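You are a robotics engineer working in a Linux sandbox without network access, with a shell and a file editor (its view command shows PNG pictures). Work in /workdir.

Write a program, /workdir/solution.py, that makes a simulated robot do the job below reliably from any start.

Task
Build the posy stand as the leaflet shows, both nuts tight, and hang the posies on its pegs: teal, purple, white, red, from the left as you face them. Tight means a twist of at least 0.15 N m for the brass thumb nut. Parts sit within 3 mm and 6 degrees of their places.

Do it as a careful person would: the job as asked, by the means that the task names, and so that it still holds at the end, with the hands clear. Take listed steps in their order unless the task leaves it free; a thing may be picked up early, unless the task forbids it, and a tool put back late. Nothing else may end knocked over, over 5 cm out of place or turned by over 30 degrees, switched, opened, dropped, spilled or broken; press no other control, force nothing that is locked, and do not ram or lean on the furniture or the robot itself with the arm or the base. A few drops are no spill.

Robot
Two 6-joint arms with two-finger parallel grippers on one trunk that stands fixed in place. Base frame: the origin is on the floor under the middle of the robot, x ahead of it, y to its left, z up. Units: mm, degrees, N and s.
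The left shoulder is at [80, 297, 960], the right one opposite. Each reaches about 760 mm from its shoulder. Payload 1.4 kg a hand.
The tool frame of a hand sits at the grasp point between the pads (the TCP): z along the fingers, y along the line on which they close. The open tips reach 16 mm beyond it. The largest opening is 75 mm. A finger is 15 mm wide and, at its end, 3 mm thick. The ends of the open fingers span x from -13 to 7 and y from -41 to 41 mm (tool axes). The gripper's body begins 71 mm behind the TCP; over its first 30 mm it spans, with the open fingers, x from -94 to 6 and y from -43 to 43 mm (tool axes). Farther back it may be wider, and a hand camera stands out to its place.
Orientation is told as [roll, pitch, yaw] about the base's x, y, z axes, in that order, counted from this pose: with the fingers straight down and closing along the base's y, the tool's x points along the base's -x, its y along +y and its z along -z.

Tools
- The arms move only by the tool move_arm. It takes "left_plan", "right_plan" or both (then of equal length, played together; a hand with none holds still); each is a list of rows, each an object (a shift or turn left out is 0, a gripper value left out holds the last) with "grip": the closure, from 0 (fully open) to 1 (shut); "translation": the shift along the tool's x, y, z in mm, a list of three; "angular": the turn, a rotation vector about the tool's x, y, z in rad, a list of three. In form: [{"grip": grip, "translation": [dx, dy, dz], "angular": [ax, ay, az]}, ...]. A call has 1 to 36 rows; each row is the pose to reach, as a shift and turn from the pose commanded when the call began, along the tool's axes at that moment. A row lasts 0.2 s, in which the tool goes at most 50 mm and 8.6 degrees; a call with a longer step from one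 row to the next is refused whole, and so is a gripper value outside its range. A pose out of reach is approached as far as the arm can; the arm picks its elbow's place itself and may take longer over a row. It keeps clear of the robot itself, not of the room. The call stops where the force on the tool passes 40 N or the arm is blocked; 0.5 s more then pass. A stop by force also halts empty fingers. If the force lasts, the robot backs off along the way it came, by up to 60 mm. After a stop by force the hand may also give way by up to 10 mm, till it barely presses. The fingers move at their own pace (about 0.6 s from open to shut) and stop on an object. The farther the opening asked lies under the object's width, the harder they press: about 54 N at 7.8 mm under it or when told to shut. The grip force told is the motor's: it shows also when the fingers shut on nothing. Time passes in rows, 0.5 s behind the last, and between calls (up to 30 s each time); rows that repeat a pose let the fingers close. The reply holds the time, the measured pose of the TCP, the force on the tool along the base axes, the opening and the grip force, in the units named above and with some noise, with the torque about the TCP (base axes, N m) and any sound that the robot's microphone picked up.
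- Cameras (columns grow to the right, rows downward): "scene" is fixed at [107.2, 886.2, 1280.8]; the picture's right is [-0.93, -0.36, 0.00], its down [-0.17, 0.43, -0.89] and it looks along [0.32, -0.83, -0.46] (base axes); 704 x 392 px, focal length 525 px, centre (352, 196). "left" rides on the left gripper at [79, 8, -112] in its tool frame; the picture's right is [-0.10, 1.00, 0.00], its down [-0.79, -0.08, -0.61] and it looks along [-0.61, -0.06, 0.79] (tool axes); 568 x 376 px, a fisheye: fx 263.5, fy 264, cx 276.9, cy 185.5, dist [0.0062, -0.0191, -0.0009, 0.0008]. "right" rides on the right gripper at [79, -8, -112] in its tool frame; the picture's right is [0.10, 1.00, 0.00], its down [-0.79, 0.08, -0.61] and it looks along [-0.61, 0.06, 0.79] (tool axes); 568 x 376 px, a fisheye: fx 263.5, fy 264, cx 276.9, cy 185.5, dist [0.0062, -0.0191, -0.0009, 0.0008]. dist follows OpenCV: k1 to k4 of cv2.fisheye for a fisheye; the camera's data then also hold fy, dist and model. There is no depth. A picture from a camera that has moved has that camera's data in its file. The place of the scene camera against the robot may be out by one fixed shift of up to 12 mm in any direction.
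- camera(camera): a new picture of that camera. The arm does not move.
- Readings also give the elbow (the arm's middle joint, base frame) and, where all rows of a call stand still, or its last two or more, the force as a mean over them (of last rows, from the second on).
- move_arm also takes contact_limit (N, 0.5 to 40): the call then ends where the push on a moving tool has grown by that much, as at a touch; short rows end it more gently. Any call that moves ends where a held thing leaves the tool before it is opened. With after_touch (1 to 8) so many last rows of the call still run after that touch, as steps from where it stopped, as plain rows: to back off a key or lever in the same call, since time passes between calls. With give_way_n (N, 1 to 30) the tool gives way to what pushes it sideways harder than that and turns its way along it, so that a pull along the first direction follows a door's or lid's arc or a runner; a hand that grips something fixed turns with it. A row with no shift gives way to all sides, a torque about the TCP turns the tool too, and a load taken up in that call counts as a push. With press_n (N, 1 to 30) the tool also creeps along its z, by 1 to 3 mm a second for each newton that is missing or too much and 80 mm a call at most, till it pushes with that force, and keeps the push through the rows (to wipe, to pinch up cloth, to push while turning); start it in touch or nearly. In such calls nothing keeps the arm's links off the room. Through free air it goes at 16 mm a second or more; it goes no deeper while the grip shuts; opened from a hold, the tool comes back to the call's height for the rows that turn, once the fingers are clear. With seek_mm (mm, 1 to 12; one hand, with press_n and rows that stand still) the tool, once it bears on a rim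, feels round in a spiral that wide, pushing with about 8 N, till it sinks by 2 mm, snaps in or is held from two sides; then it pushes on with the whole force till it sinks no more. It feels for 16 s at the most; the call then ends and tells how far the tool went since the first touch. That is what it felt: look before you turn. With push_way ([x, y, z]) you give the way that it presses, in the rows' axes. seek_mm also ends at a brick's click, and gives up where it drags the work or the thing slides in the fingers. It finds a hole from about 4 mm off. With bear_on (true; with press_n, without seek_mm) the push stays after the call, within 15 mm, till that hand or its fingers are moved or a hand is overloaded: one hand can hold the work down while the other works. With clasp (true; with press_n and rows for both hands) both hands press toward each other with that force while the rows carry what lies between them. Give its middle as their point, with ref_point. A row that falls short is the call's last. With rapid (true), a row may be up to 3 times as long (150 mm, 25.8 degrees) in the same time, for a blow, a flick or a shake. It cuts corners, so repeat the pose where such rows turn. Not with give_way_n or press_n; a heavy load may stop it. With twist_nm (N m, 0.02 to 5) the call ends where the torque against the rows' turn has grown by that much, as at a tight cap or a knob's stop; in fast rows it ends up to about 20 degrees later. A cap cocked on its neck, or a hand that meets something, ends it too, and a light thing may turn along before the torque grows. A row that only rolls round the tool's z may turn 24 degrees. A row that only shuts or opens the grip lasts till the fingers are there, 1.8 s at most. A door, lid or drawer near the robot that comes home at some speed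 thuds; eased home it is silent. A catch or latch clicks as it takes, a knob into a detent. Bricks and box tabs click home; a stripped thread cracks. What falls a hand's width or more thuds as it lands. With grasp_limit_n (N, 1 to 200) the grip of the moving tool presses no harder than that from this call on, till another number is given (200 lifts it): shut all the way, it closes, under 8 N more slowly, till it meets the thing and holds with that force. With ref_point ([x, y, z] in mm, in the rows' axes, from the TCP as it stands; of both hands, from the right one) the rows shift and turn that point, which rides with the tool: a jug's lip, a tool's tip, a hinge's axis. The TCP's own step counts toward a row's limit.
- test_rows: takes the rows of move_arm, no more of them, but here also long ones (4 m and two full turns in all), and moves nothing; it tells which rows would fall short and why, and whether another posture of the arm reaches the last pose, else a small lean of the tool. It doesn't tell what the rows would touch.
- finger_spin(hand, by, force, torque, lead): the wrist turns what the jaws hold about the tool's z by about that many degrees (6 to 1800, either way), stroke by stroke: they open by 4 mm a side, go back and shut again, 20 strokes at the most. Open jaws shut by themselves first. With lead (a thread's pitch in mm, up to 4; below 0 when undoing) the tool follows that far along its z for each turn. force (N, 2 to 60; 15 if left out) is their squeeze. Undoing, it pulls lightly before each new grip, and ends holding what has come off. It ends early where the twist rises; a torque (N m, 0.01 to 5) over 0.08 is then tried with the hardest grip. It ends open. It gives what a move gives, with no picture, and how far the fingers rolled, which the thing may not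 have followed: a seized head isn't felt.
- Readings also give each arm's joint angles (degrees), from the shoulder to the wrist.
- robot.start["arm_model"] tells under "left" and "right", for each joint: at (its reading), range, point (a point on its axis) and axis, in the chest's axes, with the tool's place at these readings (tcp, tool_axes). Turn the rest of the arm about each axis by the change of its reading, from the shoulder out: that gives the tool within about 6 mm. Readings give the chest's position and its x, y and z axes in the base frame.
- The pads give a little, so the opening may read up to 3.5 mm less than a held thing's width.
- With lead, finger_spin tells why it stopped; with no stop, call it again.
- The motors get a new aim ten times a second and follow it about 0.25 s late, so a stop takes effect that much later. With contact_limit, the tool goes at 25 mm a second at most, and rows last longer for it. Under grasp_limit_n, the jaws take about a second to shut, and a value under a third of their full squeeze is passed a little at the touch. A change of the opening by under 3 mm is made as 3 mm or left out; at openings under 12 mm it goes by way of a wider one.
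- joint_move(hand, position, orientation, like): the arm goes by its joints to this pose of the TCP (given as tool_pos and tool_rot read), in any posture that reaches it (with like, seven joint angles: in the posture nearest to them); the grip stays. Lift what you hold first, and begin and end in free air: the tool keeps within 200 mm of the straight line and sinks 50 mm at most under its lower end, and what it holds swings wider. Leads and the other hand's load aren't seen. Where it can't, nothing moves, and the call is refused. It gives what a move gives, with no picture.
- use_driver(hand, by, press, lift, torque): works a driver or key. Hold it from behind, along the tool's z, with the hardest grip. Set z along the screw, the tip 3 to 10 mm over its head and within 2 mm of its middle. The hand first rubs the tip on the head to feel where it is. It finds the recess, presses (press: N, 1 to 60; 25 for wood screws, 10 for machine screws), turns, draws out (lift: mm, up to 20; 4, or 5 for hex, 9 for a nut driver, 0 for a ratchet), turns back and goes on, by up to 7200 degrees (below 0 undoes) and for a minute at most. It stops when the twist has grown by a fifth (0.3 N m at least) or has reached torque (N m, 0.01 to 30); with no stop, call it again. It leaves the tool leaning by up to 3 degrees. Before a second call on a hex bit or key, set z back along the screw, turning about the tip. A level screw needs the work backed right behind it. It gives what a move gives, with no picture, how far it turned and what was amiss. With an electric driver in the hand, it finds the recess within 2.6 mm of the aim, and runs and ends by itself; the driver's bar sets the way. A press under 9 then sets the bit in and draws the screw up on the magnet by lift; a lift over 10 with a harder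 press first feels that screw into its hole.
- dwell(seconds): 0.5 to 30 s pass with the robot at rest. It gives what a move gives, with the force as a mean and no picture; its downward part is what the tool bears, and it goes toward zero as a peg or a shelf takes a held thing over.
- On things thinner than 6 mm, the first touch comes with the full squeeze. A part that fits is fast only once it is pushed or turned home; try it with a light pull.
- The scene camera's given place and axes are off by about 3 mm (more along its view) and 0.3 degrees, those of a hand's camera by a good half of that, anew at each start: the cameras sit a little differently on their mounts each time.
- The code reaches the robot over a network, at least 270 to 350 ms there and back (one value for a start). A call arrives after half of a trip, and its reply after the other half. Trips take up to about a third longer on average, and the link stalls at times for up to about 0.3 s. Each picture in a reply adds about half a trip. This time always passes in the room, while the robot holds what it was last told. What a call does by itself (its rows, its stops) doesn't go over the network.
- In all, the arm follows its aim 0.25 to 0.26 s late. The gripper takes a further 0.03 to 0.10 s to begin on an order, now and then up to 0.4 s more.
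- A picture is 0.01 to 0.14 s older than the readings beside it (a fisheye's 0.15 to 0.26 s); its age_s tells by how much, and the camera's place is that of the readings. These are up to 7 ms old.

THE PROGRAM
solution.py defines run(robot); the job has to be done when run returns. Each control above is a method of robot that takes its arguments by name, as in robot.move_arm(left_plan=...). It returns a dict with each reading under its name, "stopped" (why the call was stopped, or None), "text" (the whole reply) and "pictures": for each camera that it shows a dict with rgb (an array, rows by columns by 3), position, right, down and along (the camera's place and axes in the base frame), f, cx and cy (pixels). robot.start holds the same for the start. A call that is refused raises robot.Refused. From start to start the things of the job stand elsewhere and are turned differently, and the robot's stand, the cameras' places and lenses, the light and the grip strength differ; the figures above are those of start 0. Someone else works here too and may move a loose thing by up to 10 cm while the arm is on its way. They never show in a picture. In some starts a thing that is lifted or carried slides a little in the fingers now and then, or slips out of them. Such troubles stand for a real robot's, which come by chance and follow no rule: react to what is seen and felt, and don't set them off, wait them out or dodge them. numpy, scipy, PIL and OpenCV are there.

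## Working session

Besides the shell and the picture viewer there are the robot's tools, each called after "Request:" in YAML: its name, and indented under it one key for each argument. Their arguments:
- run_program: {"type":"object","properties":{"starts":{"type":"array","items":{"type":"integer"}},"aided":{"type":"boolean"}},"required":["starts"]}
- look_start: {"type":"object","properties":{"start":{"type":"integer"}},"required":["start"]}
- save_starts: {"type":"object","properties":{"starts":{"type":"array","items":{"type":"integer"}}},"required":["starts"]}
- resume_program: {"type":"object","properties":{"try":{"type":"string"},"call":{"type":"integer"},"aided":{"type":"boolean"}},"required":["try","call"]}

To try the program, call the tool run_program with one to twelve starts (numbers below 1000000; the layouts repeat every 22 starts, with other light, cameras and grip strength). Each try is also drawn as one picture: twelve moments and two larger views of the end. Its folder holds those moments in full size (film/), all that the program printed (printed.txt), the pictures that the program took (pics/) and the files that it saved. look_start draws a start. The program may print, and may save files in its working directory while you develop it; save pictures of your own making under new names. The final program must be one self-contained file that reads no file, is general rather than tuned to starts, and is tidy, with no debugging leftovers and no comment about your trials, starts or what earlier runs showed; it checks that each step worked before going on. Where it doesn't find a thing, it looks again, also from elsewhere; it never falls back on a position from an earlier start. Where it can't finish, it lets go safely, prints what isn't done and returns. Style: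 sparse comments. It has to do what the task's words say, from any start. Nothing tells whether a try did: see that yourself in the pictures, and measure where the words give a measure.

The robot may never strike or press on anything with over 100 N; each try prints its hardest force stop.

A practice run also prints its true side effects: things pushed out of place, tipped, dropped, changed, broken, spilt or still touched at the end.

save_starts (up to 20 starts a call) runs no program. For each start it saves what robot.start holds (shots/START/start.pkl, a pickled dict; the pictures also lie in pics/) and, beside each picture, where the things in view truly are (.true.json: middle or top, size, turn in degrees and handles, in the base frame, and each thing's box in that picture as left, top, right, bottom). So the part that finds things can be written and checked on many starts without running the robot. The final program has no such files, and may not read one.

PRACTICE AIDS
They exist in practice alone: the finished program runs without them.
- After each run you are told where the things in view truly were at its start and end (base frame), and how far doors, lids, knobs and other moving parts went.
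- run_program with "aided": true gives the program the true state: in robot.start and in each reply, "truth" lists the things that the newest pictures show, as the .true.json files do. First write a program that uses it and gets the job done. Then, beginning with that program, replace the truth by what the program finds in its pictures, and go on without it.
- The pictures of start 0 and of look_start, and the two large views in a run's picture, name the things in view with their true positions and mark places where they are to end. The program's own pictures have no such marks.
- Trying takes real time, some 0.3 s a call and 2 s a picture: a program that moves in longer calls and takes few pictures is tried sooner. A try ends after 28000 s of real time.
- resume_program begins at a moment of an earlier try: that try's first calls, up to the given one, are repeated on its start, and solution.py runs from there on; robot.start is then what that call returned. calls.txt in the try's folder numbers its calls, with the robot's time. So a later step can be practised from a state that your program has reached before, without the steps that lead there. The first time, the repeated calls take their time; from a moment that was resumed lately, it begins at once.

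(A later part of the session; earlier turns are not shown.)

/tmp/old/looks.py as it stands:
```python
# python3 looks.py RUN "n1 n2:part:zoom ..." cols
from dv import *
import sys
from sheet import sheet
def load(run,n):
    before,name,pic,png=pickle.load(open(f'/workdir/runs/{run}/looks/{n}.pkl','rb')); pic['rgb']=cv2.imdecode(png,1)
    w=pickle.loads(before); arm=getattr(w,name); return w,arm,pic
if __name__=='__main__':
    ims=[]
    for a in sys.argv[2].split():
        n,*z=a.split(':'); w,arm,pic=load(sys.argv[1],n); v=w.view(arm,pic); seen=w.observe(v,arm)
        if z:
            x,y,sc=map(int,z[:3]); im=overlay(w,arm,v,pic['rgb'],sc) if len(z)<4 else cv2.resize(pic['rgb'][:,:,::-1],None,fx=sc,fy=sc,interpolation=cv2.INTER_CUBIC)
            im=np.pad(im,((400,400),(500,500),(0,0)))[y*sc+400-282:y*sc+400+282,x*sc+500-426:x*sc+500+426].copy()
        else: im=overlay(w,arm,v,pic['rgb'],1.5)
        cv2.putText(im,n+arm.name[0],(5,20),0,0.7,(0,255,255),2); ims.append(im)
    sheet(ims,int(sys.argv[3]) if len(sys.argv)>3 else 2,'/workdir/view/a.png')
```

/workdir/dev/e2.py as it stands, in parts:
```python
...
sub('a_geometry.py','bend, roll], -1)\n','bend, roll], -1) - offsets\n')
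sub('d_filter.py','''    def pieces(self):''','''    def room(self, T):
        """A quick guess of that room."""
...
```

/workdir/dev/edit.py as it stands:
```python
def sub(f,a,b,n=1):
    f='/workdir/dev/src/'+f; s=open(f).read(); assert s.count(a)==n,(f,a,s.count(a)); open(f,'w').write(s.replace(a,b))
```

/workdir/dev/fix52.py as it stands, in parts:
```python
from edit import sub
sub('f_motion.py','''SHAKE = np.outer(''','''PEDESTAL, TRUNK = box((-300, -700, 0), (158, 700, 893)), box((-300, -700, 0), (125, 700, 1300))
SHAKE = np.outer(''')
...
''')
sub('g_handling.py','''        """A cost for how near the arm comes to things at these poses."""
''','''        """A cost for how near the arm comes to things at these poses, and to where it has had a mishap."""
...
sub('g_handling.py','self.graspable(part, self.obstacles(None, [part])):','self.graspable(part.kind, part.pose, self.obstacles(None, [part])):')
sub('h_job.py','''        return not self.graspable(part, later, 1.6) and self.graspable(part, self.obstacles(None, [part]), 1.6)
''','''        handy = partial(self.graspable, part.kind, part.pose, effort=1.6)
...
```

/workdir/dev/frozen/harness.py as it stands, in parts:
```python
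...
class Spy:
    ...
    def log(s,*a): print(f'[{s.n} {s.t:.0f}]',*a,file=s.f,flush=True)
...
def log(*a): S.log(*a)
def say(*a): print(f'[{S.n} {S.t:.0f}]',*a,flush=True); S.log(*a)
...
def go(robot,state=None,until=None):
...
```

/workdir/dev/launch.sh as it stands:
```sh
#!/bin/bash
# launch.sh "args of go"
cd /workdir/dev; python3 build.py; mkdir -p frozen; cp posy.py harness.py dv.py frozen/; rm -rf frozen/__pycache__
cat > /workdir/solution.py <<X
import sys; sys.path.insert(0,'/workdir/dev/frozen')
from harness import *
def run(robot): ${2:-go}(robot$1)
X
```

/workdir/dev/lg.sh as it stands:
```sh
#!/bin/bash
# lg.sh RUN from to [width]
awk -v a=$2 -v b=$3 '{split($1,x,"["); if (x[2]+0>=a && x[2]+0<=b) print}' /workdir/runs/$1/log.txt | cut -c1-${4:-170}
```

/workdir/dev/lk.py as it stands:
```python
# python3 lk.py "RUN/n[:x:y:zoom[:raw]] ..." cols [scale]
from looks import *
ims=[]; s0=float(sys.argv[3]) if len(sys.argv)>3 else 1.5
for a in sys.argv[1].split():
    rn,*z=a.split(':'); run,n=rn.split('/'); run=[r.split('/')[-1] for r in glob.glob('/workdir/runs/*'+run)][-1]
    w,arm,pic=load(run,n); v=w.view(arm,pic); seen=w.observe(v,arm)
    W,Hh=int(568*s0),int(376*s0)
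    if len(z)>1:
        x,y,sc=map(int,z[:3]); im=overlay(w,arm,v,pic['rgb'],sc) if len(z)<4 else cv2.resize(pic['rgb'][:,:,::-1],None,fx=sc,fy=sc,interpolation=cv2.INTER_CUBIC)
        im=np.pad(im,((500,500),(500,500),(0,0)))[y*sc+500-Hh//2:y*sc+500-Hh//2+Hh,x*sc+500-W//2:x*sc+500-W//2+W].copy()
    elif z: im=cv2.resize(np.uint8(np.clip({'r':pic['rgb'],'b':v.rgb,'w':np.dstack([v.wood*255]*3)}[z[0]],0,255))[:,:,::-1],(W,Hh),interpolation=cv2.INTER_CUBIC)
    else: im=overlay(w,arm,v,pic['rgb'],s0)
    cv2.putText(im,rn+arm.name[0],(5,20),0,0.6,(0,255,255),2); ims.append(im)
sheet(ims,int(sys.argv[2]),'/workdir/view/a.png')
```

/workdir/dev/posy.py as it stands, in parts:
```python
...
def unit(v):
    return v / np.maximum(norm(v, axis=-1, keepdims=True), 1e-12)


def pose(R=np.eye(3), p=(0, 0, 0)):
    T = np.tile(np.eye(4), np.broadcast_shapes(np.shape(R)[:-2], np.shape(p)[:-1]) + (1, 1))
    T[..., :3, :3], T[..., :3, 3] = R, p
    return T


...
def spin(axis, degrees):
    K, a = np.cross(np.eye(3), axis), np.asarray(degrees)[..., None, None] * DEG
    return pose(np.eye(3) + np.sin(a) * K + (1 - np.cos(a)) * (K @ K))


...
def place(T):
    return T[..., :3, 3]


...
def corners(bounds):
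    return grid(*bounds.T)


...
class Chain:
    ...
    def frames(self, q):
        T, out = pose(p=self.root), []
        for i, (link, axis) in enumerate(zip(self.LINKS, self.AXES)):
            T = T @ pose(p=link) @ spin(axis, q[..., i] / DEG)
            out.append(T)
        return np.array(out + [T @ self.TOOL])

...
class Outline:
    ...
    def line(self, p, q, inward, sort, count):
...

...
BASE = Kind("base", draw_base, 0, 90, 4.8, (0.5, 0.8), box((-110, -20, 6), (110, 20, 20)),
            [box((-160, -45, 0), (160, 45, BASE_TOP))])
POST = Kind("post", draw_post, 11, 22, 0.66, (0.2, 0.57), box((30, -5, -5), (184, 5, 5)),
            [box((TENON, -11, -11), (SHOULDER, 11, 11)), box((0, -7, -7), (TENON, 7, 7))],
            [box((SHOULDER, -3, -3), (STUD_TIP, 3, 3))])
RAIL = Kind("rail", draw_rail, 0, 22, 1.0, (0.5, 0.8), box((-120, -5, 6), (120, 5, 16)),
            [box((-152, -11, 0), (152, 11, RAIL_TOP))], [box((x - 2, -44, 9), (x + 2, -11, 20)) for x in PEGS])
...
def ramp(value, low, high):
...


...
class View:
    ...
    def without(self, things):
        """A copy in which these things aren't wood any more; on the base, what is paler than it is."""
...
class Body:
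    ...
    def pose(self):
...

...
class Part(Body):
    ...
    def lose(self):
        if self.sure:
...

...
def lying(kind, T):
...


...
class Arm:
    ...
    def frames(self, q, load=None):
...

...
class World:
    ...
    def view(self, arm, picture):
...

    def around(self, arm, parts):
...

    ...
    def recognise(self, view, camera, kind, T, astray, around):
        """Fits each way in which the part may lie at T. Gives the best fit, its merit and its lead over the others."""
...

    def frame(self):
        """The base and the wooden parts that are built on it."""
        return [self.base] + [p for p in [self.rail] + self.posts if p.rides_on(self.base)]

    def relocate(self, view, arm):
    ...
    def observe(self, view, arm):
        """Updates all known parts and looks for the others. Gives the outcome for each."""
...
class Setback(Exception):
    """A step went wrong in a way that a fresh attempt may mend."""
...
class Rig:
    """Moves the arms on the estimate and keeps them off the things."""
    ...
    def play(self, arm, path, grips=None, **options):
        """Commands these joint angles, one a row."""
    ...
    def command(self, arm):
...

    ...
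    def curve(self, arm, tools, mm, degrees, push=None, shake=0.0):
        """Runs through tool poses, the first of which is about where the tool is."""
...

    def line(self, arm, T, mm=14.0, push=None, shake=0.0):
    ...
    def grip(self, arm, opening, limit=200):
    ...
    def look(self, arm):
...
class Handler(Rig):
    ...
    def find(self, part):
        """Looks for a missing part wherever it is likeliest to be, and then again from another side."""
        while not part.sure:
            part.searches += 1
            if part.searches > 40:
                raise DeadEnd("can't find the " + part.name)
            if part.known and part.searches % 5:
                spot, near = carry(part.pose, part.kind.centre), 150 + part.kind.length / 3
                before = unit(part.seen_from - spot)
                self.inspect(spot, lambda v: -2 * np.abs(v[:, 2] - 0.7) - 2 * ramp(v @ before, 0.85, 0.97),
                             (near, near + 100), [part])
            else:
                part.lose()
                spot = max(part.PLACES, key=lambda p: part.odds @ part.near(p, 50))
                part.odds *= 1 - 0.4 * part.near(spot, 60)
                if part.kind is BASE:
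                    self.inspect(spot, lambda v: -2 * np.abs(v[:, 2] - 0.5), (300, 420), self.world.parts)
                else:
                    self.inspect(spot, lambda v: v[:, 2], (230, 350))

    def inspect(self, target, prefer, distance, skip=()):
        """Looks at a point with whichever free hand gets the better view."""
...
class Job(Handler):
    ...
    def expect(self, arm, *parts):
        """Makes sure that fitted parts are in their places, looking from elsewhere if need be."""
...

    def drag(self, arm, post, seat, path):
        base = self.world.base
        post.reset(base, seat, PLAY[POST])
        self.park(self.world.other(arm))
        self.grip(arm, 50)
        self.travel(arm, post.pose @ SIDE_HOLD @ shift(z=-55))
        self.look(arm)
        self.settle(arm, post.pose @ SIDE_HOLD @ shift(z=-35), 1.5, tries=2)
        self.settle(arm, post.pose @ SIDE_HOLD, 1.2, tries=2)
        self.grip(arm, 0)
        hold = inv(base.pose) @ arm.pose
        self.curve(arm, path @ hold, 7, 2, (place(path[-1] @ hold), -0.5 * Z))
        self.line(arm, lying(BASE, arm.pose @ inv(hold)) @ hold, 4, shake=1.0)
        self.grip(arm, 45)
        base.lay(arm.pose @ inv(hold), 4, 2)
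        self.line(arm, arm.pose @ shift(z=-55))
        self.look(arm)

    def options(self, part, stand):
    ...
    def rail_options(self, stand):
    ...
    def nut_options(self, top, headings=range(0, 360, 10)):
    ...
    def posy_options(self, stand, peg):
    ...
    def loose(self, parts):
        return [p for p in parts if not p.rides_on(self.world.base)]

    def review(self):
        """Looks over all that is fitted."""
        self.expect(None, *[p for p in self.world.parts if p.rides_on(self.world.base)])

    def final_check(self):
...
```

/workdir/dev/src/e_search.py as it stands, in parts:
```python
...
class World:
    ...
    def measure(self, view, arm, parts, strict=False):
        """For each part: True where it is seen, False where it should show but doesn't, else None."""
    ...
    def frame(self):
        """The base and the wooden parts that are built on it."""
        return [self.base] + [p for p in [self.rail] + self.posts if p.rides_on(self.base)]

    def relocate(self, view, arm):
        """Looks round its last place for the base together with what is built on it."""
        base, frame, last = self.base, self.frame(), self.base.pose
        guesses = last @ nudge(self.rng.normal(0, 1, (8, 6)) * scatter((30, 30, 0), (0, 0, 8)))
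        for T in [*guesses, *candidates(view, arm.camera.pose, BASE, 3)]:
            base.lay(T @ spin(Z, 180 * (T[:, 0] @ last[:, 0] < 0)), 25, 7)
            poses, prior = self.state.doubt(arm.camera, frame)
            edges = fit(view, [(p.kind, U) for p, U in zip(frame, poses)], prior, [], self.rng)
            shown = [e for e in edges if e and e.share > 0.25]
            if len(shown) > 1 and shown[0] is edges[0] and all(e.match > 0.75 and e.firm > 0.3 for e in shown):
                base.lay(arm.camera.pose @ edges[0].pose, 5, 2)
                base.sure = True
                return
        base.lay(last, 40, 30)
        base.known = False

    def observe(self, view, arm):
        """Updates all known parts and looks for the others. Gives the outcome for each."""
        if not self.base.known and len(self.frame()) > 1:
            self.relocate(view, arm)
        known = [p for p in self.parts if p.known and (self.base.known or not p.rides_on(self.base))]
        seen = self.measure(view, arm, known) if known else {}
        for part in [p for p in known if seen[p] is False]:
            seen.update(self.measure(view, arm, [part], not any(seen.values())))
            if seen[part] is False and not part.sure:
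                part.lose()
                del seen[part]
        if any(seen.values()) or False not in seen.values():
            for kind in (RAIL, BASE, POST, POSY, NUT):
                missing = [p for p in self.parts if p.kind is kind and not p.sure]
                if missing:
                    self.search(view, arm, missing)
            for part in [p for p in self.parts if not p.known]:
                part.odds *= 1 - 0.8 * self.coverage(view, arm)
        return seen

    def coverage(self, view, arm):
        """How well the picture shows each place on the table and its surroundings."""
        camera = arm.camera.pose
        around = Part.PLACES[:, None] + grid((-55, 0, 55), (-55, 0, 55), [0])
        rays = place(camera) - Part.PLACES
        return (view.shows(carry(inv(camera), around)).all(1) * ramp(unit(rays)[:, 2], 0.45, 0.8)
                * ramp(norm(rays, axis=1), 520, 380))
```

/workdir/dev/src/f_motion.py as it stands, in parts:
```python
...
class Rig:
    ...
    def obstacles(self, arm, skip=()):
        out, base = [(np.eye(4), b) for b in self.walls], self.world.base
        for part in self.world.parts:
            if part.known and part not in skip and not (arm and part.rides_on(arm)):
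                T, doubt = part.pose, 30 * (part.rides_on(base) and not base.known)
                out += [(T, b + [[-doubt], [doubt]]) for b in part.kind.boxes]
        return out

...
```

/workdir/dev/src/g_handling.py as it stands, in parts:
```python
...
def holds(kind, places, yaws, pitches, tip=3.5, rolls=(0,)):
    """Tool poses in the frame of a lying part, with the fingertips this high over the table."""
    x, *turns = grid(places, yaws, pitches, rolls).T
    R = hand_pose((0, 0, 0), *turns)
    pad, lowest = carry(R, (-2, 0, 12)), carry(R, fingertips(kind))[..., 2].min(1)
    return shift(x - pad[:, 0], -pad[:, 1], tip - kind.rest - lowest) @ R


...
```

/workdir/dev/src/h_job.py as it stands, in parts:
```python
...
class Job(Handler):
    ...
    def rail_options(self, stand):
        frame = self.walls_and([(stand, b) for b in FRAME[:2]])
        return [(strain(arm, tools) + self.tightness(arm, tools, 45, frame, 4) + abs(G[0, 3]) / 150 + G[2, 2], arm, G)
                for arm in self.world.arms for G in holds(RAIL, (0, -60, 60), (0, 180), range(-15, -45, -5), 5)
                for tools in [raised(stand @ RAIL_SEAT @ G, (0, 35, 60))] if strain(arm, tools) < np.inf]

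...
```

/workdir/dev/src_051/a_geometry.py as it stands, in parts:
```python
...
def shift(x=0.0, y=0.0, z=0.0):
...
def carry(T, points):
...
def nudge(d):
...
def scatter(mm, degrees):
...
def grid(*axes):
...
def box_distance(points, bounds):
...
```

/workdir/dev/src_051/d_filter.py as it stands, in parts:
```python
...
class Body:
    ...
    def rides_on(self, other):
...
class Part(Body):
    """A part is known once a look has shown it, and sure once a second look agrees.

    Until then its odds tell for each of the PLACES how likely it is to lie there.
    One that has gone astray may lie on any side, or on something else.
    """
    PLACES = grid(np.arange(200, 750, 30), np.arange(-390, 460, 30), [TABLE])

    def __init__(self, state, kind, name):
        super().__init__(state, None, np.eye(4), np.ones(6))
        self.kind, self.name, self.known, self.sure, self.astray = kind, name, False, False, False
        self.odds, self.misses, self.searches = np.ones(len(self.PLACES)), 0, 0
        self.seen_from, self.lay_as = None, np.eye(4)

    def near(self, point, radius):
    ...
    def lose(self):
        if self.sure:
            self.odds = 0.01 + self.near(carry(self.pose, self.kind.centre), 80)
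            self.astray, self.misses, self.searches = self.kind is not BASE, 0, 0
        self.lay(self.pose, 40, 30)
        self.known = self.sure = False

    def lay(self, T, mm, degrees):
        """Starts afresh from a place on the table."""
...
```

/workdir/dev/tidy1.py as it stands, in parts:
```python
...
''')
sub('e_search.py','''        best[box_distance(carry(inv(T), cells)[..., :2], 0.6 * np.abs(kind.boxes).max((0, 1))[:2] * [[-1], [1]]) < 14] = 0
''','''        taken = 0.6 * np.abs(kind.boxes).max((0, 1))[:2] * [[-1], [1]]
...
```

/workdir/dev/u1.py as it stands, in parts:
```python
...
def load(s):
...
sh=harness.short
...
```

```bash
cd /workdir/dev; ./lg.sh 057_start306 135 144 170;./lg.sh 057_start306 167 188 170 | grep -v hemmed;  export OMP_NUM_THREADS=1; cat > u2.py <<'E'
from u1 import *
M=pickle.load(open('/workdir/runs/057_start306/motion.pkl','rb'))
job=load('057_start306/state_144'); a=job.world.left
for n,name,q0,c0,path,q1,held in M:
    if n in (139,140,141,171,172,173,183,184,185): print(n,len(path),sh(a.frames(q0)[6]),sh(a.frames(path[-1])[6]),sh(a.frames(q1)[6]))
E
python3 u2.py
```

```text
[135 400] look left base+0.84/0.73 post+0.98/0.79 post+0.98/0.96 teal+0.92/0.91 red+0.94/0.84 0.2s
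[136 404]   play left 12 [ 502.3 -138.2  847.7    1.9  -68.6   -7.3] lag [ 0.19 -0.07 -0.13 -0.14 -0.04 -0.03] F [-0.7, 2.3, 0.4] T -0.01 w 50.2
[137 406]   play left 10 [ 504.6 -137.9  850.4    0.9  -68.9   -6.2] lag [ 0.04  0.04  0.   -0.11 -0.06 -0.03] F [0.5, -0.8, -0.1] T -0.01 w 50.2
[138 410]   play left 15 [ 537.2 -140.7  838.     0.4  -69.    -5.7] lag [-0.    0.11 -0.06 -0.07 -0.01  0.08] F [-0.8, -0.1, -0.3] T -0.04 w 50.2
[139 412]   play left 2 [ 537.4 -140.4  838.     0.6  -69.    -5.8] lag [-0.02  0.07  0.02 -0.17 -0.1   0.07] F [0.0, 0.9, -0.7] T 0.04 w 21.2
[140 419]   play left 29 [476.  -67.2 838.   -3.6 -68.2   9.3] lag [ 0.3  -0.36  0.74  3.3   3.47 -2.33] F [3.7, -2.1, -0.5] T -0.71 w 21.2
[141 423]   play left 18 [475.  -70.6 837.9   2.  -68.2   3.3] lag [-0.1   0.23  0.01 -0.61  0.96 -0.52] F [-0.8, 1.3, 1.6] T -0.34 w 21.2
[142 425]   play left 2 [475.9 -71.2 839.6   0.8 -68.6   5. ] lag [-0.02  0.08  0.53 -0.96  0.3   0.15] F [-0.8, 1.1, -1.0] T -0.01 w 45.2
[143 427]   play left 8 [426.2 -75.5 856.7   1.3 -68.4   4.3] lag [-0.2  -0.2  -0.46  0.86  0.44 -0.53] F [0.7, -0.2, -0.5] T 0.02 w 45.2
[144 427] look left base+1.00/1.00 rail+1.00/1.00 post+0.90/0.80 post+0.98/0.95 teal+0.79/0.76 red+0.81/0.72 0.3s
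[144 427] STEP bring_base
[144 427] > bring_base
[144 427] > free_up rail
[144 427] > slides
[144 427] > grabs
[144 427] > free_up rail
[144 427] > pick right rail
[167 507] look left base+1.00/1.00 post+0.91/0.75 post+0.98/0.92 teal+0.66/0.58 red+0.85/0.70 0.2s
[168 511]   play left 13 [439.2 -70.6 849.5  -0.  -68.8   0.4] lag [ 0.2   0.17 -0.37  0.33  0.16 -0.  ] F [1.4, -1.5, -1.5] T -0.06 w 50.2
[169 515]   play left 15 [474.3 -68.6 838.    0.7 -68.8   0. ] lag [-0.07  0.16  0.08 -0.29  0.09 -0.06] F [0.3, 0.4, 0.5] T 0.0 w 50.2
[170 518]   play left 10 [472.4 -68.8 835.1   1.3 -68.8  -0.8] lag [ 0.07 -0.05 -0.26  0.19  0.06 -0.26] F [0.0, -1.8, -0.9] T -0.02 w 50.2
[171 520]   play left 2 [472.4 -68.5 834.8   0.9 -68.8  -0.2] lag [ 0.05 -0.06 -0.32  0.22  0.02 -0.05] F [-0.2, -0.3, -0.1] T 0.0 w 21.2
[172 524]   play left 15 [473.5 -63.4 835.1  -2.9 -67.9   8.7] lag [ 0.03  0.15  0.16  2.37  3.11 -1.62] F [2.3, -0.9, -0.9] T -0.55 w 21.2
[173 528]   play left 15 [472.8 -66.4 835.    1.4 -68.4   4.1] lag [-0.09  0.15 -0.1  -0.08  0.76 -0.59] F [-1.0, 0.8, 1.7] T -0.28 w 21.2
[174 529]   play left 2 [473.1 -66.4 835.    0.7 -68.5   4.7] lag [-0.13  0.19 -0.34  0.44  0.87 -0.63] F [-0.6, 0.6, 0.4] T -0.03 w 45.2
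[175 532]   play left 8 [423.  -72.2 853.3   1.  -68.4   4.8] lag [ 0.06 -0.57  0.71 -0.81 -0.17  0.46] F [0.4, -1.2, -0.4] T -0.01 w 45.2
[176 532] look left base+1.00/1.00 post+0.87/0.70 post+0.99/0.98 teal+0.75/0.74 red+0.76/0.63 0.3s
[176 532] STEP bring_base
[176 532] > bring_base
[176 532] > free_up rail
[176 532] > slides
[176 532] > grabs
[176 532] > drag left post
[177 539]   play left 2 [420.6 -70.2 854.3   1.3 -68.2   4.4] lag [ 0.04 -0.05  0.02 -0.42  0.12  0.11] F [0.4, -0.5, 0.5] T 0.01 w 50.2
[178 541]   play left 5 [419.5 -65.7 855.3   0.3 -69.1   1.4] lag [ 0.14  0.02 -0.41  0.16 -0.16  0.03] F [0.1, -1.0, -0.2] T -0.01 w 50.2
[179 541] look left base+0.98/0.79 post+0.97/0.80 post+1.00/1.00 teal+0.65/0.60 red+0.75/0.60 0.2s
[180 545]   play left 13 [439.8 -64.1 849.    0.1 -68.9   1.7] lag [ 0.04  0.23 -0.67  0.38 -0.03  0.  ] F [-0.7, 0.0, 0.5] T -0.01 w 50.2
[181 548]   play left 10 [439.2 -68.1 850.7   0.1 -68.9   1.4] lag [ 0.3   0.12 -0.08 -0.17 -0.07  0.03] F [-1.2, 2.4, 0.6] T -0.06 w 50.2
[182 552]   play left 15 [473.7 -64.9 835.6   0.2 -68.5   1.5] lag [-0.01 -0.1   0.06 -0.46  0.19  0.21] F [0.0, -1.3, -0.7] T 0.01 w 50.2
[183 553]   play left 2 [473.8 -64.7 836.2   0.3 -68.8   1.4] lag [-0.   -0.04 -0.27  0.28  0.12 -0.18] F [-1.0, 0.0, 1.3] T 0.0 w 21.2
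[184 556]   play left 8 [458.8 -69.6 836.7   1.4 -69.3   2.4] lag [-1.08  0.21 -0.62  1.78 -0.08 -1.4 ] F [3.3, 1.2, 1.3] T -0.37 w 21.2
[185 559]   play left 14 [460.5 -68.2 836.6   1.5 -69.    2.1] lag [-0.03  0.01 -0.25  0.29  0.06 -0.79] F [0.3, 1.2, 0.0] T -0.26 w 21.2
[186 561]   play left 2 [460.7 -68.4 836.9   1.3 -69.1   2.3] lag [-0.03 -0.   -0.25  0.45  0.01 -0.83] F [0.0, -0.2, 0.1] T 0.0 w 45.2
[187 563]   play left 8 [409.3 -72.8 854.4   0.8 -69.1   2.7] lag [ 0.13 -0.3  -0.19  0.32  0.14  0.08] F [0.4, -1.5, -0.2] T -0.04 w 45.2
[188 563] look left base+1.00/1.00 post+0.93/0.80 post+0.98/0.94 teal+0.64/0.57 red+0.80/0.68 0.3s
[188 563] STEP fit_rail
[188 563] > fit_rail
[188 563] > free_up rail
[188 563] > pick left rail
139 2 [ 534.3 -139.5  838.2    0.7  -68.9   -5.6] [ 534.4 -139.7  837.6    0.8  -68.9   -5.8] [ 534.5 -139.2  838.2    0.9  -68.9   -5.7]
140 29 [ 534.5 -139.2  838.2    0.9  -68.9   -5.7] [470.6 -47.6 835.3   2.2 -68.4   8. ] [473.  -66.2 838.2  -3.4 -68.1   9.3]
141 18 [473.  -66.2 838.2  -3.4 -68.1   9.3] [472.7 -69.1 838.6   0.9 -68.8   5.4] [472.  -69.5 838.2   2.2 -68.1   3.4]
171 2 [471.9 -67.9 835.1   1.5 -68.7  -0.8] [473.  -68.3 836.7   0.6 -68.8   0.2] [471.9 -67.6 834.8   1.1 -68.7  -0.3]
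172 15 [471.9 -67.6 834.8   1.1 -68.7  -0.3] [471.1 -49.8 832.1   2.  -68.3   7.2] [472.9 -62.5 835.1  -2.7 -67.8   8.6]
173 15 [472.9 -62.5 835.1  -2.7 -67.8   8.6] [472.4 -65.1 835.4   0.7 -68.8   5.5] [472.1 -65.6 835.1   1.6 -68.3   4. ]
183 2 [474.8 -64.2 835.8   0.4 -68.5   1.2] [475.5 -64.6 837.7   0.  -68.9   1.7] [474.9 -64.  836.3   0.4 -68.8   1.1]
184 8 [474.9 -64.  836.3   0.4 -68.8   1.1] [451.9 -76.3 834.1   1.1 -68.5   1.9] [459.9 -69.  836.8   1.5 -69.3   2.1]
185 14 [459.9 -69.  836.8   1.5 -69.3   2.1] [461.7 -68.8 837.5  -0.2 -69.    3.9] [461.6 -67.6 836.8   1.6 -69.    1.8]
```

```bash
cd /workdir/dev; ./lg.sh 057_start302 163 262 175 | grep -v "  play" | grep -v "> inspect" | head -70; python3 lk.py "057_start302/144 057_start302/151 057_start302/163 057_start302/186 057_start302/200 057_start302/249" 3 1.2 2>&1 | tail -3; ls /workdir/runs/057_start302/looks | sort -n | tr '\n' ' ' | sed 's/[0-9]*.json//g' | cut -c1-900
```

```text
[163 443] look right base+0.80/0.50 post+1.00/1.00 0.3s
[163 443] SETBACK in expect : the post isn't in its place
[163 443] > review
[163 443] > expect post
[167 457] look left base+1.00/1.00 post+0.99/0.95 1.8s
[171 470] look right base+0.66/0.31 teal+0.98/0.92 red+0.89/0.78 5.0s
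[174 479] look right base!0.15/0.05 post!0.50/0.43 teal+0.97/0.91 red+0.89/0.76 4.4s
[177 488] look right base!0.19/0.08 post!0.62/0.50 teal+0.93/0.83 purple+1.00/1.00 white+0.98/0.96 red+0.86/0.79 3.6s
[180 496] look right teal+0.95/0.94 red+0.93/0.88 2.2s
[183 503] look right base!0.11/0.04 purple+0.98/0.96 white+0.91/0.82 4.0s
[186 515] SETBACK in inspect : the base isn't where it was
[190 529] look left rail+0.96/0.85 red+0.68/0.76 nut+0.77/0.61 nut+0.91/0.85 2.8s
[193 536] look left nut+0.69/0.50 nut+0.74/0.58 3.5s
[196 546] look left teal+0.73/0.74 purple+0.78/0.78 white+0.98/0.97 red+0.74/0.74 4.7s
[196 546]    base known [602.  65. 753.] yaw -94 tilt 0 | true ([593.0, 96.0, 753.0], -92.0, 0)
[199 555] look left post!0.82/0.63 teal!0.65/0.67 purple+0.83/0.83 white+0.91/0.91 red+0.95/0.86 2.7s
[199 555]    base DROPPED [602.  65. 753.] yaw -94 tilt 0 | true ([593.0, 96.0, 753.0], -92.0, 0)
[202 564] look left rail+0.94/0.80 nut+0.95/0.89 nut+0.94/0.91 3.2s
[206 579] look right teal+0.93/0.78 red+0.87/0.73 3.0s
[209 586] look right base+0.64/0.35 post+1.00/1.00 teal+0.86/0.75 red+0.93/0.79 1.7s
[209 586]    base sure [593.  71. 753.] yaw -94 tilt 0 | true ([593.0, 96.0, 753.0], -92.0, 0)
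[209 586] > review
[209 586] > expect post
[213 600] look left post+0.82/0.68 1.2s
[217 614] look right post+1.00/1.00 teal+1.00/1.00 red+1.00/1.00 3.3s
[220 623] look right base+0.95/0.43 rail+0.88/0.74 post+0.98/0.97 teal+0.95/0.91 purple+1.00/1.00 white+0.95/0.88 red+0.98/0.93 nut+0.90/0.82 nut+0.78/0.76 2.1s
[223 630] look right base+0.80/0.30 post+0.98/0.97 purple+0.91/0.82 white+0.98/0.93 red+1.00/1.00 2.1s
[226 637] look right teal+0.93/0.82 red+0.91/0.76 2.5s
[229 644] look right teal+0.98/0.95 red+0.93/0.85 2.3s
[232 651] look right base!0.05/0.03 post!0.15/0.12 teal!0.93/0.89 purple+1.00/1.00 white+0.93/0.88 2.8s
[235 659] look right teal+0.93/0.88 red+0.91/0.78 1.2s
[238 666] look right rail+0.98/0.96 post!0.16/0.12 teal+0.95/0.93 purple+0.86/0.73 white+1.00/1.00 red+1.00/1.00 nut+1.00/1.00 nut+0.97/0.95 3.0s
[241 674] look right teal+1.00/1.00 1.0s
[245 685] look left base!0.02/0.03 rail+0.90/0.71 teal!0.47/0.63 purple+0.71/0.71 white+0.64/0.64 red!0.60/0.66 nut+0.98/0.97 nut+0.99/0.99 2.1s
[249 695] SETBACK in inspect : the base isn't where it was
[253 707] look left teal!0.51/0.59 red!0.74/0.75 1.1s
[256 713] look left teal!0.25/0.25 purple+0.77/0.75 white+0.96/0.93 red!0.01/0.07 nut+0.98/0.93 nut+0.95/0.89 3.3s
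[259 720] look left base+0.80/0.55 post+0.97/0.96 teal!0.11/0.19 purple+0.86/0.81 white+0.93/0.89 red!0.00/0.07 nut+0.77/0.64 3.8s
[259 720]    base sure [513.  92. 753.] yaw -125 tilt 0 | true ([512.0, 115.0, 753.0], -123.0, 0)
[259 720] > review
[259 720] > expect post
[262 730] look left post+1.00/1.00 1.0s
    before,name,pic,png=pickle.load(open(f'/workdir/runs/{run}/looks/{n}.pkl','rb')); pic['rgb']=cv2.imdecode(png,1)
                                    ~~~~^^^^^^^^^^^^^^^^^^^^^^^^^^^^^^^^^^^^^^^^^^^
FileNotFoundError: [Errno 2] No such file or directory: '/workdir/runs/057_start302/looks/186.pkl'
 8.pkl  10.pkl  12.pkl  14.pkl  16.pkl  18.pkl  21.pkl  23.pkl  25.pkl  27.pkl  29.pkl  31.pkl  35.pkl  42.pkl  49.pkl  60.pkl  61.pkl  63.pkl  64.pkl  66.pkl  67.pkl  69.pkl  70.pkl  72.pkl  73.pkl  77.pkl  80.pkl  87.pkl  94.pkl  105.pkl  106.pkl  109.pkl  110.pkl  112.pkl  113.pkl  115.pkl  116.pkl  118.pkl  119.pkl  123.pkl  129.pkl  136.pkl  144.pkl  151.pkl  154.pkl  157.pkl  160.pkl  163.pkl  167.pkl  171.pkl  174.pkl  177.pkl  180.pkl  183.pkl  190.pkl  193.pkl  196.pkl  199.pkl  202.pkl  206.pkl  209.pkl  213.pkl  217.pkl  220.pkl  223.pkl  226.pkl  229.pkl  232.pkl  235.pkl  238.pkl  241.pkl  245.pkl  253.pkl  256.pkl  259.pkl  262.pkl  265.pkl  269.pkl  272.pkl  275.pkl  279.pkl  283.pkl  287.pkl  290.pkl  294.pkl  298.pkl  302.pkl  306.pkl  310.pkl  313.pkl  317.pkl  321.pkl  324.pkl  328.pkl  332.pkl  336.pkl  339.pkl  343.pkl  347.pkl 
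```

```bash
cd /workdir/dev; cp -r src src_057; cat > e1.py <<'E'
from edit import sub
# holds keep the camera off the part itself; steeper rail holds
sub('g_handling.py','''    """Tool poses in the frame of a lying part, with the fingertips this high over the table."""''',
'''    """Tool poses in the frame of a lying part, with the fingertips this high over the table and the camera clear."""''')
sub('g_handling.py','''    return shift(x - pad[:, 0], -pad[:, 1], tip - kind.rest - lowest) @ R
''','''    G = shift(x - pad[:, 0], -pad[:, 1], tip - kind.rest - lowest) @ R
    return G[box_distance(carry(G, BALLS[-1, 1:4]), kind.solids[0]) > BALLS[-1, 4] - 3]
''')
sub('h_job.py','range(-15, -45, -5), 5)','range(-15, -51, -5), 5)')
# a missing fitted part keeps its seat
sub('d_filter.py','''    One that has gone astray may lie on any side, or on something else.
''','''    One that has gone astray may lie on any side, or on something else.
    One that is missed on the stand keeps its seat there until it turns up.
''')
sub('d_filter.py','''        self.lay(self.pose, 40, 30)
        self.known = self.sure = False''','''        if not isinstance(self.parent, Part):
            self.lay(self.pose, 40, 30)
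        self.known = self.sure = False''')
sub('f_motion.py','''            if part.known and part not in skip and not (arm and part.rides_on(arm)):
                T, doubt = part.pose, 30 * (part.rides_on(base) and not base.known)''',
'''            if (part.known or part.parent) and part not in skip and not (arm and part.rides_on(arm)):
                T, doubt = part.pose, 30 * (part.rides_on(base) and not base.known) + 8 * (not part.known)''')
sub('e_search.py','''if p.rides_on(self.base)]

    def relocate''','''if p.known and p.rides_on(self.base)]

    def relocate''')
sub('e_search.py','''        guesses = last @ nudge(self.rng.normal(0, 1, (8, 6)) * scatter((30, 30, 0), (0, 0, 8)))''',
'''        guesses = last @ nudge(self.rng.normal(0, 1, (9, 6)) * np.outer(range(9), scatter((6, 6, 0), (0, 0, 1.6))))''')
sub('e_search.py','''        if any(seen.values()) or False not in seen.values():
''','''        for part in [p for p in self.parts if not p.known and seen.get(p.parent)]:
            part.known = part.sure = bool(self.measure(view, arm, [part], True)[part])
        if any(seen.values()) or False not in seen.values():
''')
sub('e_search.py','''                part.odds *= 1 - 0.8 * self.coverage(view, arm)''','''                part.odds *= 1 - 0.8 * self.coverage(view, arm, max(55, part.kind.length / 3))''')
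sub('e_search.py','''    def coverage(self, view, arm):''','''    def coverage(self, view, arm, radius):''')
sub('e_search.py','''grid((-55, 0, 55), (-55, 0, 55), [0])''','''radius * grid((-1, 0, 1), (-1, 0, 1), [0])''')
E
python3 e1.py; grep -n "def gap" -A6 src/a_geometry.py; sed -n 120,213p src/c_vision.py
```

```text
78:def gap(A, B):
79-    """Distance and angle in degrees between two poses."""
80-    d = nudge_of(inv(A) @ B)
81-    return norm(d[..., :3], axis=-1), norm(d[..., 3:], axis=-1) / DEG
82-
83-
84-def yaw_of(T):
    for other, U in others:
        back = inv(U)
        start, eye = carry(back, points), place(back)
        for bounds in other.solids:
            seen &= ~crosses(start, eye, bounds, 0.7)
            sort[(sort == RIM) & crosses(start, 5 * start - 4 * eye, bounds, 1.5)] = CREASE
    if seen.sum() < 8:
        return None
    local, points, uv = local[seen], points[seen], view.project(points[seen])
    slope = np.stack([view.project(points + 0.01 * axis) - uv for axis in T[:3, :3].T], 2) / 0.01
    tangent = np.einsum("nij,nj->ni", slope, steps[seen])
    normal = unit(tangent[:, ::-1] * [1, -1])
    normal *= np.where(np.einsum("ni,nij,nj->n", normal, slope, inward[seen]) < 0, -1, 1)[:, None]
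    motion = np.concatenate([slope, np.cross(local[:, None], slope)], 2)
    return SimpleNamespace(pose=T, uv=uv, normal=normal, sort=sort[seen], motion=motion, share=seen.mean(), local=local,
                           across=np.einsum("ni,nij->nj", normal, motion),
                           weight=np.minimum(norm(tangent, axis=1) / 2.5, 1))


def rough_fit(view, edges, roots, rng, count=900):
    """Anneals a swarm drawn from the prior toward the rims of wood and brass. Gives its best member."""
    uv, normal, weight, sort = map(np.concatenate, zip(*((e.uv, e.normal, e.weight, e.sort) for e in edges)))
    motion = np.concatenate([e.motion @ root for e, root in zip(edges, roots)])
    doubt = norm(np.einsum("ni,nij->nj", normal, motion), axis=1)
    chosen = rng.permutation(np.flatnonzero((sort == RIM) & (norm(motion, axis=(1, 2)) > 1.5)))[:260]
    if len(chosen) < 8:
        return np.zeros(motion.shape[2])
    uv, normal, weight = uv[chosen], normal[chosen], weight[chosen] / weight[chosen].sum()
    modes = np.linalg.svd(motion[chosen].reshape(2 * len(uv), -1), full_matrices=False)[2][:8].T
    motion, size = (motion[chosen] @ modes).reshape(2 * len(uv), -1), modes.shape[1]
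    best, spread = np.zeros((1, size)), 1.2 * np.eye(size)
    for width in (10, 7, 5, 3.5, 2.5, 1.7, 1.2, 1):
        if width > 1.2 * np.percentile(doubt[chosen], 90):
            continue
        wood = cv2.GaussianBlur(view.wood, (0, 0), 0.7 * width)
        swarm = best[rng.integers(len(best), size=count)] + rng.standard_normal((count, size)) @ spread.T
        swarm[:len(best)] = best
        at = uv + (swarm @ motion.T).reshape(count, -1, 2)
        merit = (sample(wood, at + width * normal) - sample(wood, at - width * normal)) @ weight
        best = swarm[np.argsort(0.003 * (swarm ** 2).sum(1) - merit)[:25]]
        spread = np.linalg.cholesky(inv(motion.T @ motion / len(uv) / (0.7 * width) ** 2 + 4 * np.eye(size)))
    return modes @ best[0]


def weigh(edge, error, scale):
    """What the edge points tell of a pose, allowing for a common swelling of the rim by blur."""
    A = np.c_[edge.across, edge.sort == RIM]
    w = edge.weight * edge.quality / (1 + (error / scale) ** 2) ** 2 / 0.5 ** 2
    info, pull = (A.T * w) @ A, (A.T * w) @ edge.offset
    swell = info[:6, 6] / (info[6, 6] + 1 / 0.25 ** 2)
    return info[:6, :6] - np.outer(swell, info[6, :6]), pull[:6] - swell * pull[6]


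def judge(edge, error):
    """The share of the edges that match: in all, for the least confirmed motion, and on the weakest stretch."""
    hit = (np.abs(error) < 1.2) * ramp(edge.quality, 0.2, 0.5)
    w = edge.weight * np.where(edge.sort == CREASE, 0.3, 1)
    A = edge.across * scatter(1.5, 1.5)
    every, matched = (A.T * w) @ A + 3 * np.eye(6), (A.T * w * hit) @ A + 3 * np.eye(6)
    stretch = np.int32(edge.local[:, 0] / 30 + 6.5)
    return (hit @ w / w.sum(), np.linalg.eigvals(inv(every) @ matched).real.min(),
            np.min((np.bincount(stretch, w * hit) + 1) / (np.bincount(stretch, w) + 1)))


def fit(view, items, prior, others, rng):
    """Fits the edges of several parts together, each a kind and a pose, under their joint prior."""
    def traces(d):
        posed = [(kind, T @ nudge(step)) for (kind, T), step in zip(items, d)]
        return [trace(view, *item, others + posed[:i] + posed[i + 1:]) for i, item in enumerate(posed)]

    count, root, firmness = len(items), np.linalg.cholesky(prior), inv(prior)
    d, reaches = np.zeros((count, 6)), (3, 2.5, 2, 2)
    edges, roots = traces(d), root.reshape(count, 6, -1)
    doubt = max([np.percentile(norm(e.across @ r, axis=1), 90) for e, r in zip(edges, roots) if e], default=0)
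    if doubt > 1.5:
        d = roots @ rough_fit(view, [e for e in edges if e], [r for e, r in zip(edges, roots) if e], rng)
    for reach in (6, 4) * int(doubt > 3) + reaches:
        edges, step = traces(d), np.zeros((count, 6))
        for e in filter(None, edges):
            e.offset, e.quality = view.edges(e.uv, e.normal, e.sort, reach)
        for scale in (0.6 * reach, 0.45 * reach, 0.35 * reach):
            info, pull = firmness.copy(), -firmness @ d.ravel()
            for i, e in enumerate(edges):
                if e:
                    e.info, e.pull = weigh(e, e.offset - e.across @ step[i], scale)
                    info[6 * i:6 * i + 6, 6 * i:6 * i + 6] += e.info
                    pull[6 * i:6 * i + 6] += e.pull
            step = np.linalg.solve(info, pull).reshape(count, 6)
        d = d + step
    for e, last in zip(edges, step):
        if e:
            e.match, e.firm, e.weakest = judge(e, e.offset - e.across @ last)
            e.good = e.match > (0.6 if e.firm > 0.3 else 0.72)
    return edges
```

```bash
cd /workdir/dev; export OMP_NUM_THREADS=1 OPENBLAS_NUM_THREADS=1; cat > e1.py <<'E'
from edit import sub
sub('e_search.py','''    def frame(self):
        """The base and the wooden parts that are built on it."""
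        return [self.base] + [p for p in [self.rail] + self.posts if p.known and p.rides_on(self.base)]
''','''    def fitted(self):
        return [p for p in self.parts if p.known and p.rides_on(self.base)]

    def frame(self):
        """The base and the wooden parts that are built on it."""
        return [self.base] + [p for p in self.fitted() if p.kind in (POST, RAIL)]
''')
sub('h_job.py','''if not p.rides_on(self.world.base)]''','''if p not in self.world.fitted()]''')
sub('h_job.py','''    def review(self):
        """Looks over all that is fitted."""
        self.expect(None, *[p for p in self.world.parts if p.rides_on(self.world.base)])
''','''    def review(self):
        self.expect(None, *self.world.fitted())
''')
sub('g_handling.py','''            if part.known and part.searches % 5:
                spot, near = carry(part.pose, part.kind.centre), 150 + part.kind.length / 3
                before = unit(part.seen_from - spot)
                self.inspect(spot, lambda v: -2 * np.abs(v[:, 2] - 0.7) - 2 * ramp(v @ before, 0.85, 0.97),
                             (near, near + 100), [part])
''','''            span = part.kind.length / 3 + np.array([0, 100])
            if (part.known and part.searches % 5) or (part.parent and part.searches % 5 == 3):
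                spot = carry(part.pose, part.kind.centre)
                before, along = unit(part.seen_from - spot), part.pose[:3, 0] * part.kind.length / 200
                self.inspect(spot, lambda v: -2 * np.abs(v[:, 2] - 0.7) - 2 * ramp(v @ before, 0.9, 0.97)
                             - np.abs(v @ along), 160 + span, [part])
''')
sub('g_handling.py','''self.inspect(spot, lambda v: v[:, 2], (230, 350))''','''self.inspect(spot, lambda v: v[:, 2], 230 + span)''')
sub('h_job.py','''    def drag(self, arm, post, seat, path):
        base = self.world.base
''','''    def drag(self, arm, post, seat, path):
        """Slides the base by a post, in short legs so that a slip leaves it near where it is thought to be."""
        base = self.world.base
''')
sub('h_job.py','''        self.curve(arm, path @ hold, 7, 2, (place(path[-1] @ hold), -0.5 * Z))
        self.line(arm, lying(BASE, arm.pose @ inv(hold)) @ hold, 4, shake=1.0)
        self.grip(arm, 45)
        base.lay(arm.pose @ inv(hold), 4, 2)
        self.line(arm, arm.pose @ shift(z=-55))
        self.look(arm)
''','''        legs = np.cumsum(norm(np.diff(carry(path, corners(BASE.solids[0])), axis=0), axis=-1).max(1)) // 30
        try:
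            for T in path[1:][np.diff(legs, append=-1) != 0] @ hold:
                self.line(arm, T, 7, (place(T), -0.5 * Z))
                if arm.opening < POST.width - 6:
                    raise Setback("the post slipped out")
                base.lay(arm.pose @ inv(hold), 4, 2)
            # Friction has kept the soft joints short by this lag.
            self.play(arm, self.command(arm) + np.outer(np.linspace(0.2, 1, 5), self.command(arm) - arm.q))
            self.line(arm, lying(BASE, arm.pose @ inv(hold)) @ hold, 4, shake=1.0)
            base.lay(arm.pose @ inv(hold), 4, 2)
        except Setback:
            base.lose()
            raise
        finally:
            self.grip(arm, 45)
            self.line(arm, arm.pose @ shift(z=-55))
            self.look(arm)
''')
E
python3 e1.py; python3 build.py; cat > u2.py <<'E'
from looks import *
import posy,harness
for n in (209,242,245,248,256,263,271,274):
    w,arm,pic=load('057_start306',n); v=w.view(arm,pic); w.observe(v,arm)
    tr=[t for t in json.load(open(f'/workdir/runs/057_start306/looks/{n}.json')) if 'rail' in t['name']]
    T=shift(334,148,740)@spin(Z,-84)
    v2=v.without([(k,U) for k,U in w.around(arm,[w.rail]) if k.length>=RAIL.length])
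    best,worth,lead=w.recognise(v2,arm.camera.pose,RAIL,T,True,[(k,U) for k,U in w.around(arm,[w.rail]) if k is not BASE])
    print(n,round(worth,2),lead and round(lead,2),best and np.round([best.match,best.weakest,best.firm,best.share],2))
E
python3 u2.py
```

```text
209 0.66 -0.1 [0.88 0.76 0.67 0.66]
242 0.96 0.13 [0.96 0.88 0.81 1.  ]
245 0.77 -0.09 [0.83 0.6  0.6  0.77]
248 0.8 0.2 [0.94 0.87 0.62 0.8 ]
256 0.0 None None
263 0.0 None None
271 0.9 0.11 [0.96 0.93 0.88 0.9 ]
274 0.92 0.11 [0.92 0.76 0.79 1.  ]
```

```bash
cd /workdir/dev; export OMP_NUM_THREADS=1 OPENBLAS_NUM_THREADS=1; cat > u3.py <<'E'
from u1 import *
import re
rng=np.random.default_rng(0); rows=[]
for d in sorted(glob.glob('/workdir/runs/05[1267]_*')):
    m=re.findall(r'\[(\d+) \d+\] STEP start_nut',open(d+'/log.txt').read()) or re.findall(r'\[(\d+) \d+\] STEP fit_rail',open(d+'/log.txt').read())
    if not m: continue
    job=load(d.split('/')[-1]+'/state_'+m[0]); job.mishaps=[]; job.walls=job.walls[:2]
    for k in range(5):
        u=rng.uniform(-1.25,1.25,3); y=55+80*u[1]; stand=shift(453+20*u[0],y,740)@spin(Z,0.1*y-92+11*u[2])
        best=lambda o:min([x[0] for x in o],default=np.inf)
        r=best(job.rail_options(stand)); n=[best(job.nut_options(carry(stand,(s*SPAN,0,STUD_TOP)),[0])) for s in (-1,1)]
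        p=[best(job.posy_options(stand,g)) for g in (PEGS[0],PEGS[3])]
        rows.append(np.r_[u,r,n,p])
        if max(r,*n,*p)>4: print(d[-12:],u.round(2),np.round([r,*n,*p],1),flush=True)
rows=np.array(rows); print(len(rows),np.isinf(rows[:,3:]).mean(0).round(3).tolist(),np.percentile(np.minimum(rows[:,3:],9),90,axis=0))
E
time python3 u3.py
```

```text
235 [0.0, 0.0, 0.0, 0.0, 0.0] [-0.2  1.2  2.1  2.3  1.2]
real	4m18.237s
user	4m18.052s
sys	0m0.048s
```

```bash
cd /workdir/dev; grep STEP /workdir/runs/057_start302/log.txt | head; cat >> harness.py <<'E'

def dragslip(robot,state=None,until=None,plan=(3,2,4),silent=False):
    """dev only: lose the post on some leg of a drag"""
    def after():
        drag=posy.Job.drag; line=posy.Rig.line; left=list(plan); legs=[None]
        def drag2(self,*a):
            legs[0]=left.pop(0) if left else None
            try: return drag(self,*a)
            finally: legs[0]=None
        def line2(self,arm,T,mm=14.0,push=None,shake=0.0):
            line(self,arm,T,mm,push,shake)
            if legs[0] and push and mm==7:
                legs[0]-=1
                if not legs[0]:
                    self.grip(arm,35); line(self,arm,arm.pose@shift(z=-40)); self.grip(arm,0); say('INJECT slip in drag')
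        posy.Job.drag=drag2; posy.Rig.line=line2
    global AFTER
    AFTER=after
    go(robot,state,until)
def displace(robot,state,until=None,d=(35,-25,8)):
    """dev only: the estimate of the base is off, as after a bump"""
    b=begin
    def begin2(robot,state):
        job=b(robot,state); base=job.world.base
        base.local=shift(d[0],d[1],0)@base.local@spin(Z,d[2]); return job
    globals()['begin']=begin2
    go(robot,state,until)
E
./launch.sh ",'057_start302/state_123','start_nut'" dragslip
```

```text
[32 106] STEP plant_post post 1
[77 212] STEP plant_post post -1
[123 328] STEP bring_base
```

Request:
resume_program:
  try: "057_start302"
  call: 123
  aided: true

```text
start 302: the program ran to its end; ended at 789 s after 167 calls; force stops 0; side effects: none; picture: runs/058_start302/film.png
truly, at the start (base frame, mm): stand base middle [605.0, 49.0, 753.0], turned -86.0 degrees; square post middle [533.0, 255.0, 751.0], turned -90.0 degrees; square post middle [597.0, 346.0, 751.0], turned -80.0 degrees; peg rail middle [417.0, 49.0, 751.0], turned -97.0 degrees; teal posy middle [552.0, -255.0, 751.0], turned -107.0 degrees; purple posy middle [359.0, -269.0, 751.0], turned -76.0 degrees; white posy middle [356.0, -164.0, 751.0], turned -81.0 degrees; red posy middle [514.0, -167.0, 751.0], turned -90.0 degrees; brass thumb nut middle [329.0, 39.0, 747.0], turned -133.0 degrees; brass thumb nut middle [334.0, -10.0, 747.0], turned 83.0 degrees
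truly, at the end (base frame, mm): stand base middle [472.0, 64.0, 753.0], turned -90.0 degrees; square post middle [472.0, -71.0, 860.0], turned -90.0 degrees; square post middle [473.0, 199.0, 860.0], turned -91.0 degrees; peg rail middle [456.0, 65.0, 952.0], turned -90.0 degrees; teal posy middle [552.0, -255.0, 751.0], turned -107.0 degrees; purple posy middle [359.0, -269.0, 751.0], turned -76.0 degrees; white posy middle [356.0, -164.0, 751.0], turned -81.0 degrees; red posy middle [514.0, -167.0, 751.0], turned -90.0 degrees; brass thumb nut middle [329.0, 39.0, 747.0], turned -133.0 degrees; brass thumb nut middle [334.0, -10.0, 747.0], turned 83.0 degrees
[161 449] INJECT slip in drag
[164 453] SETBACK in drag : the post slipped out
[179 496] INJECT slip in drag
[182 500] SETBACK in drag : the post slipped out
[203 564] INJECT slip in drag
[206 568] SETBACK in drag : the post slipped out
[290 789] END cpu 36
```

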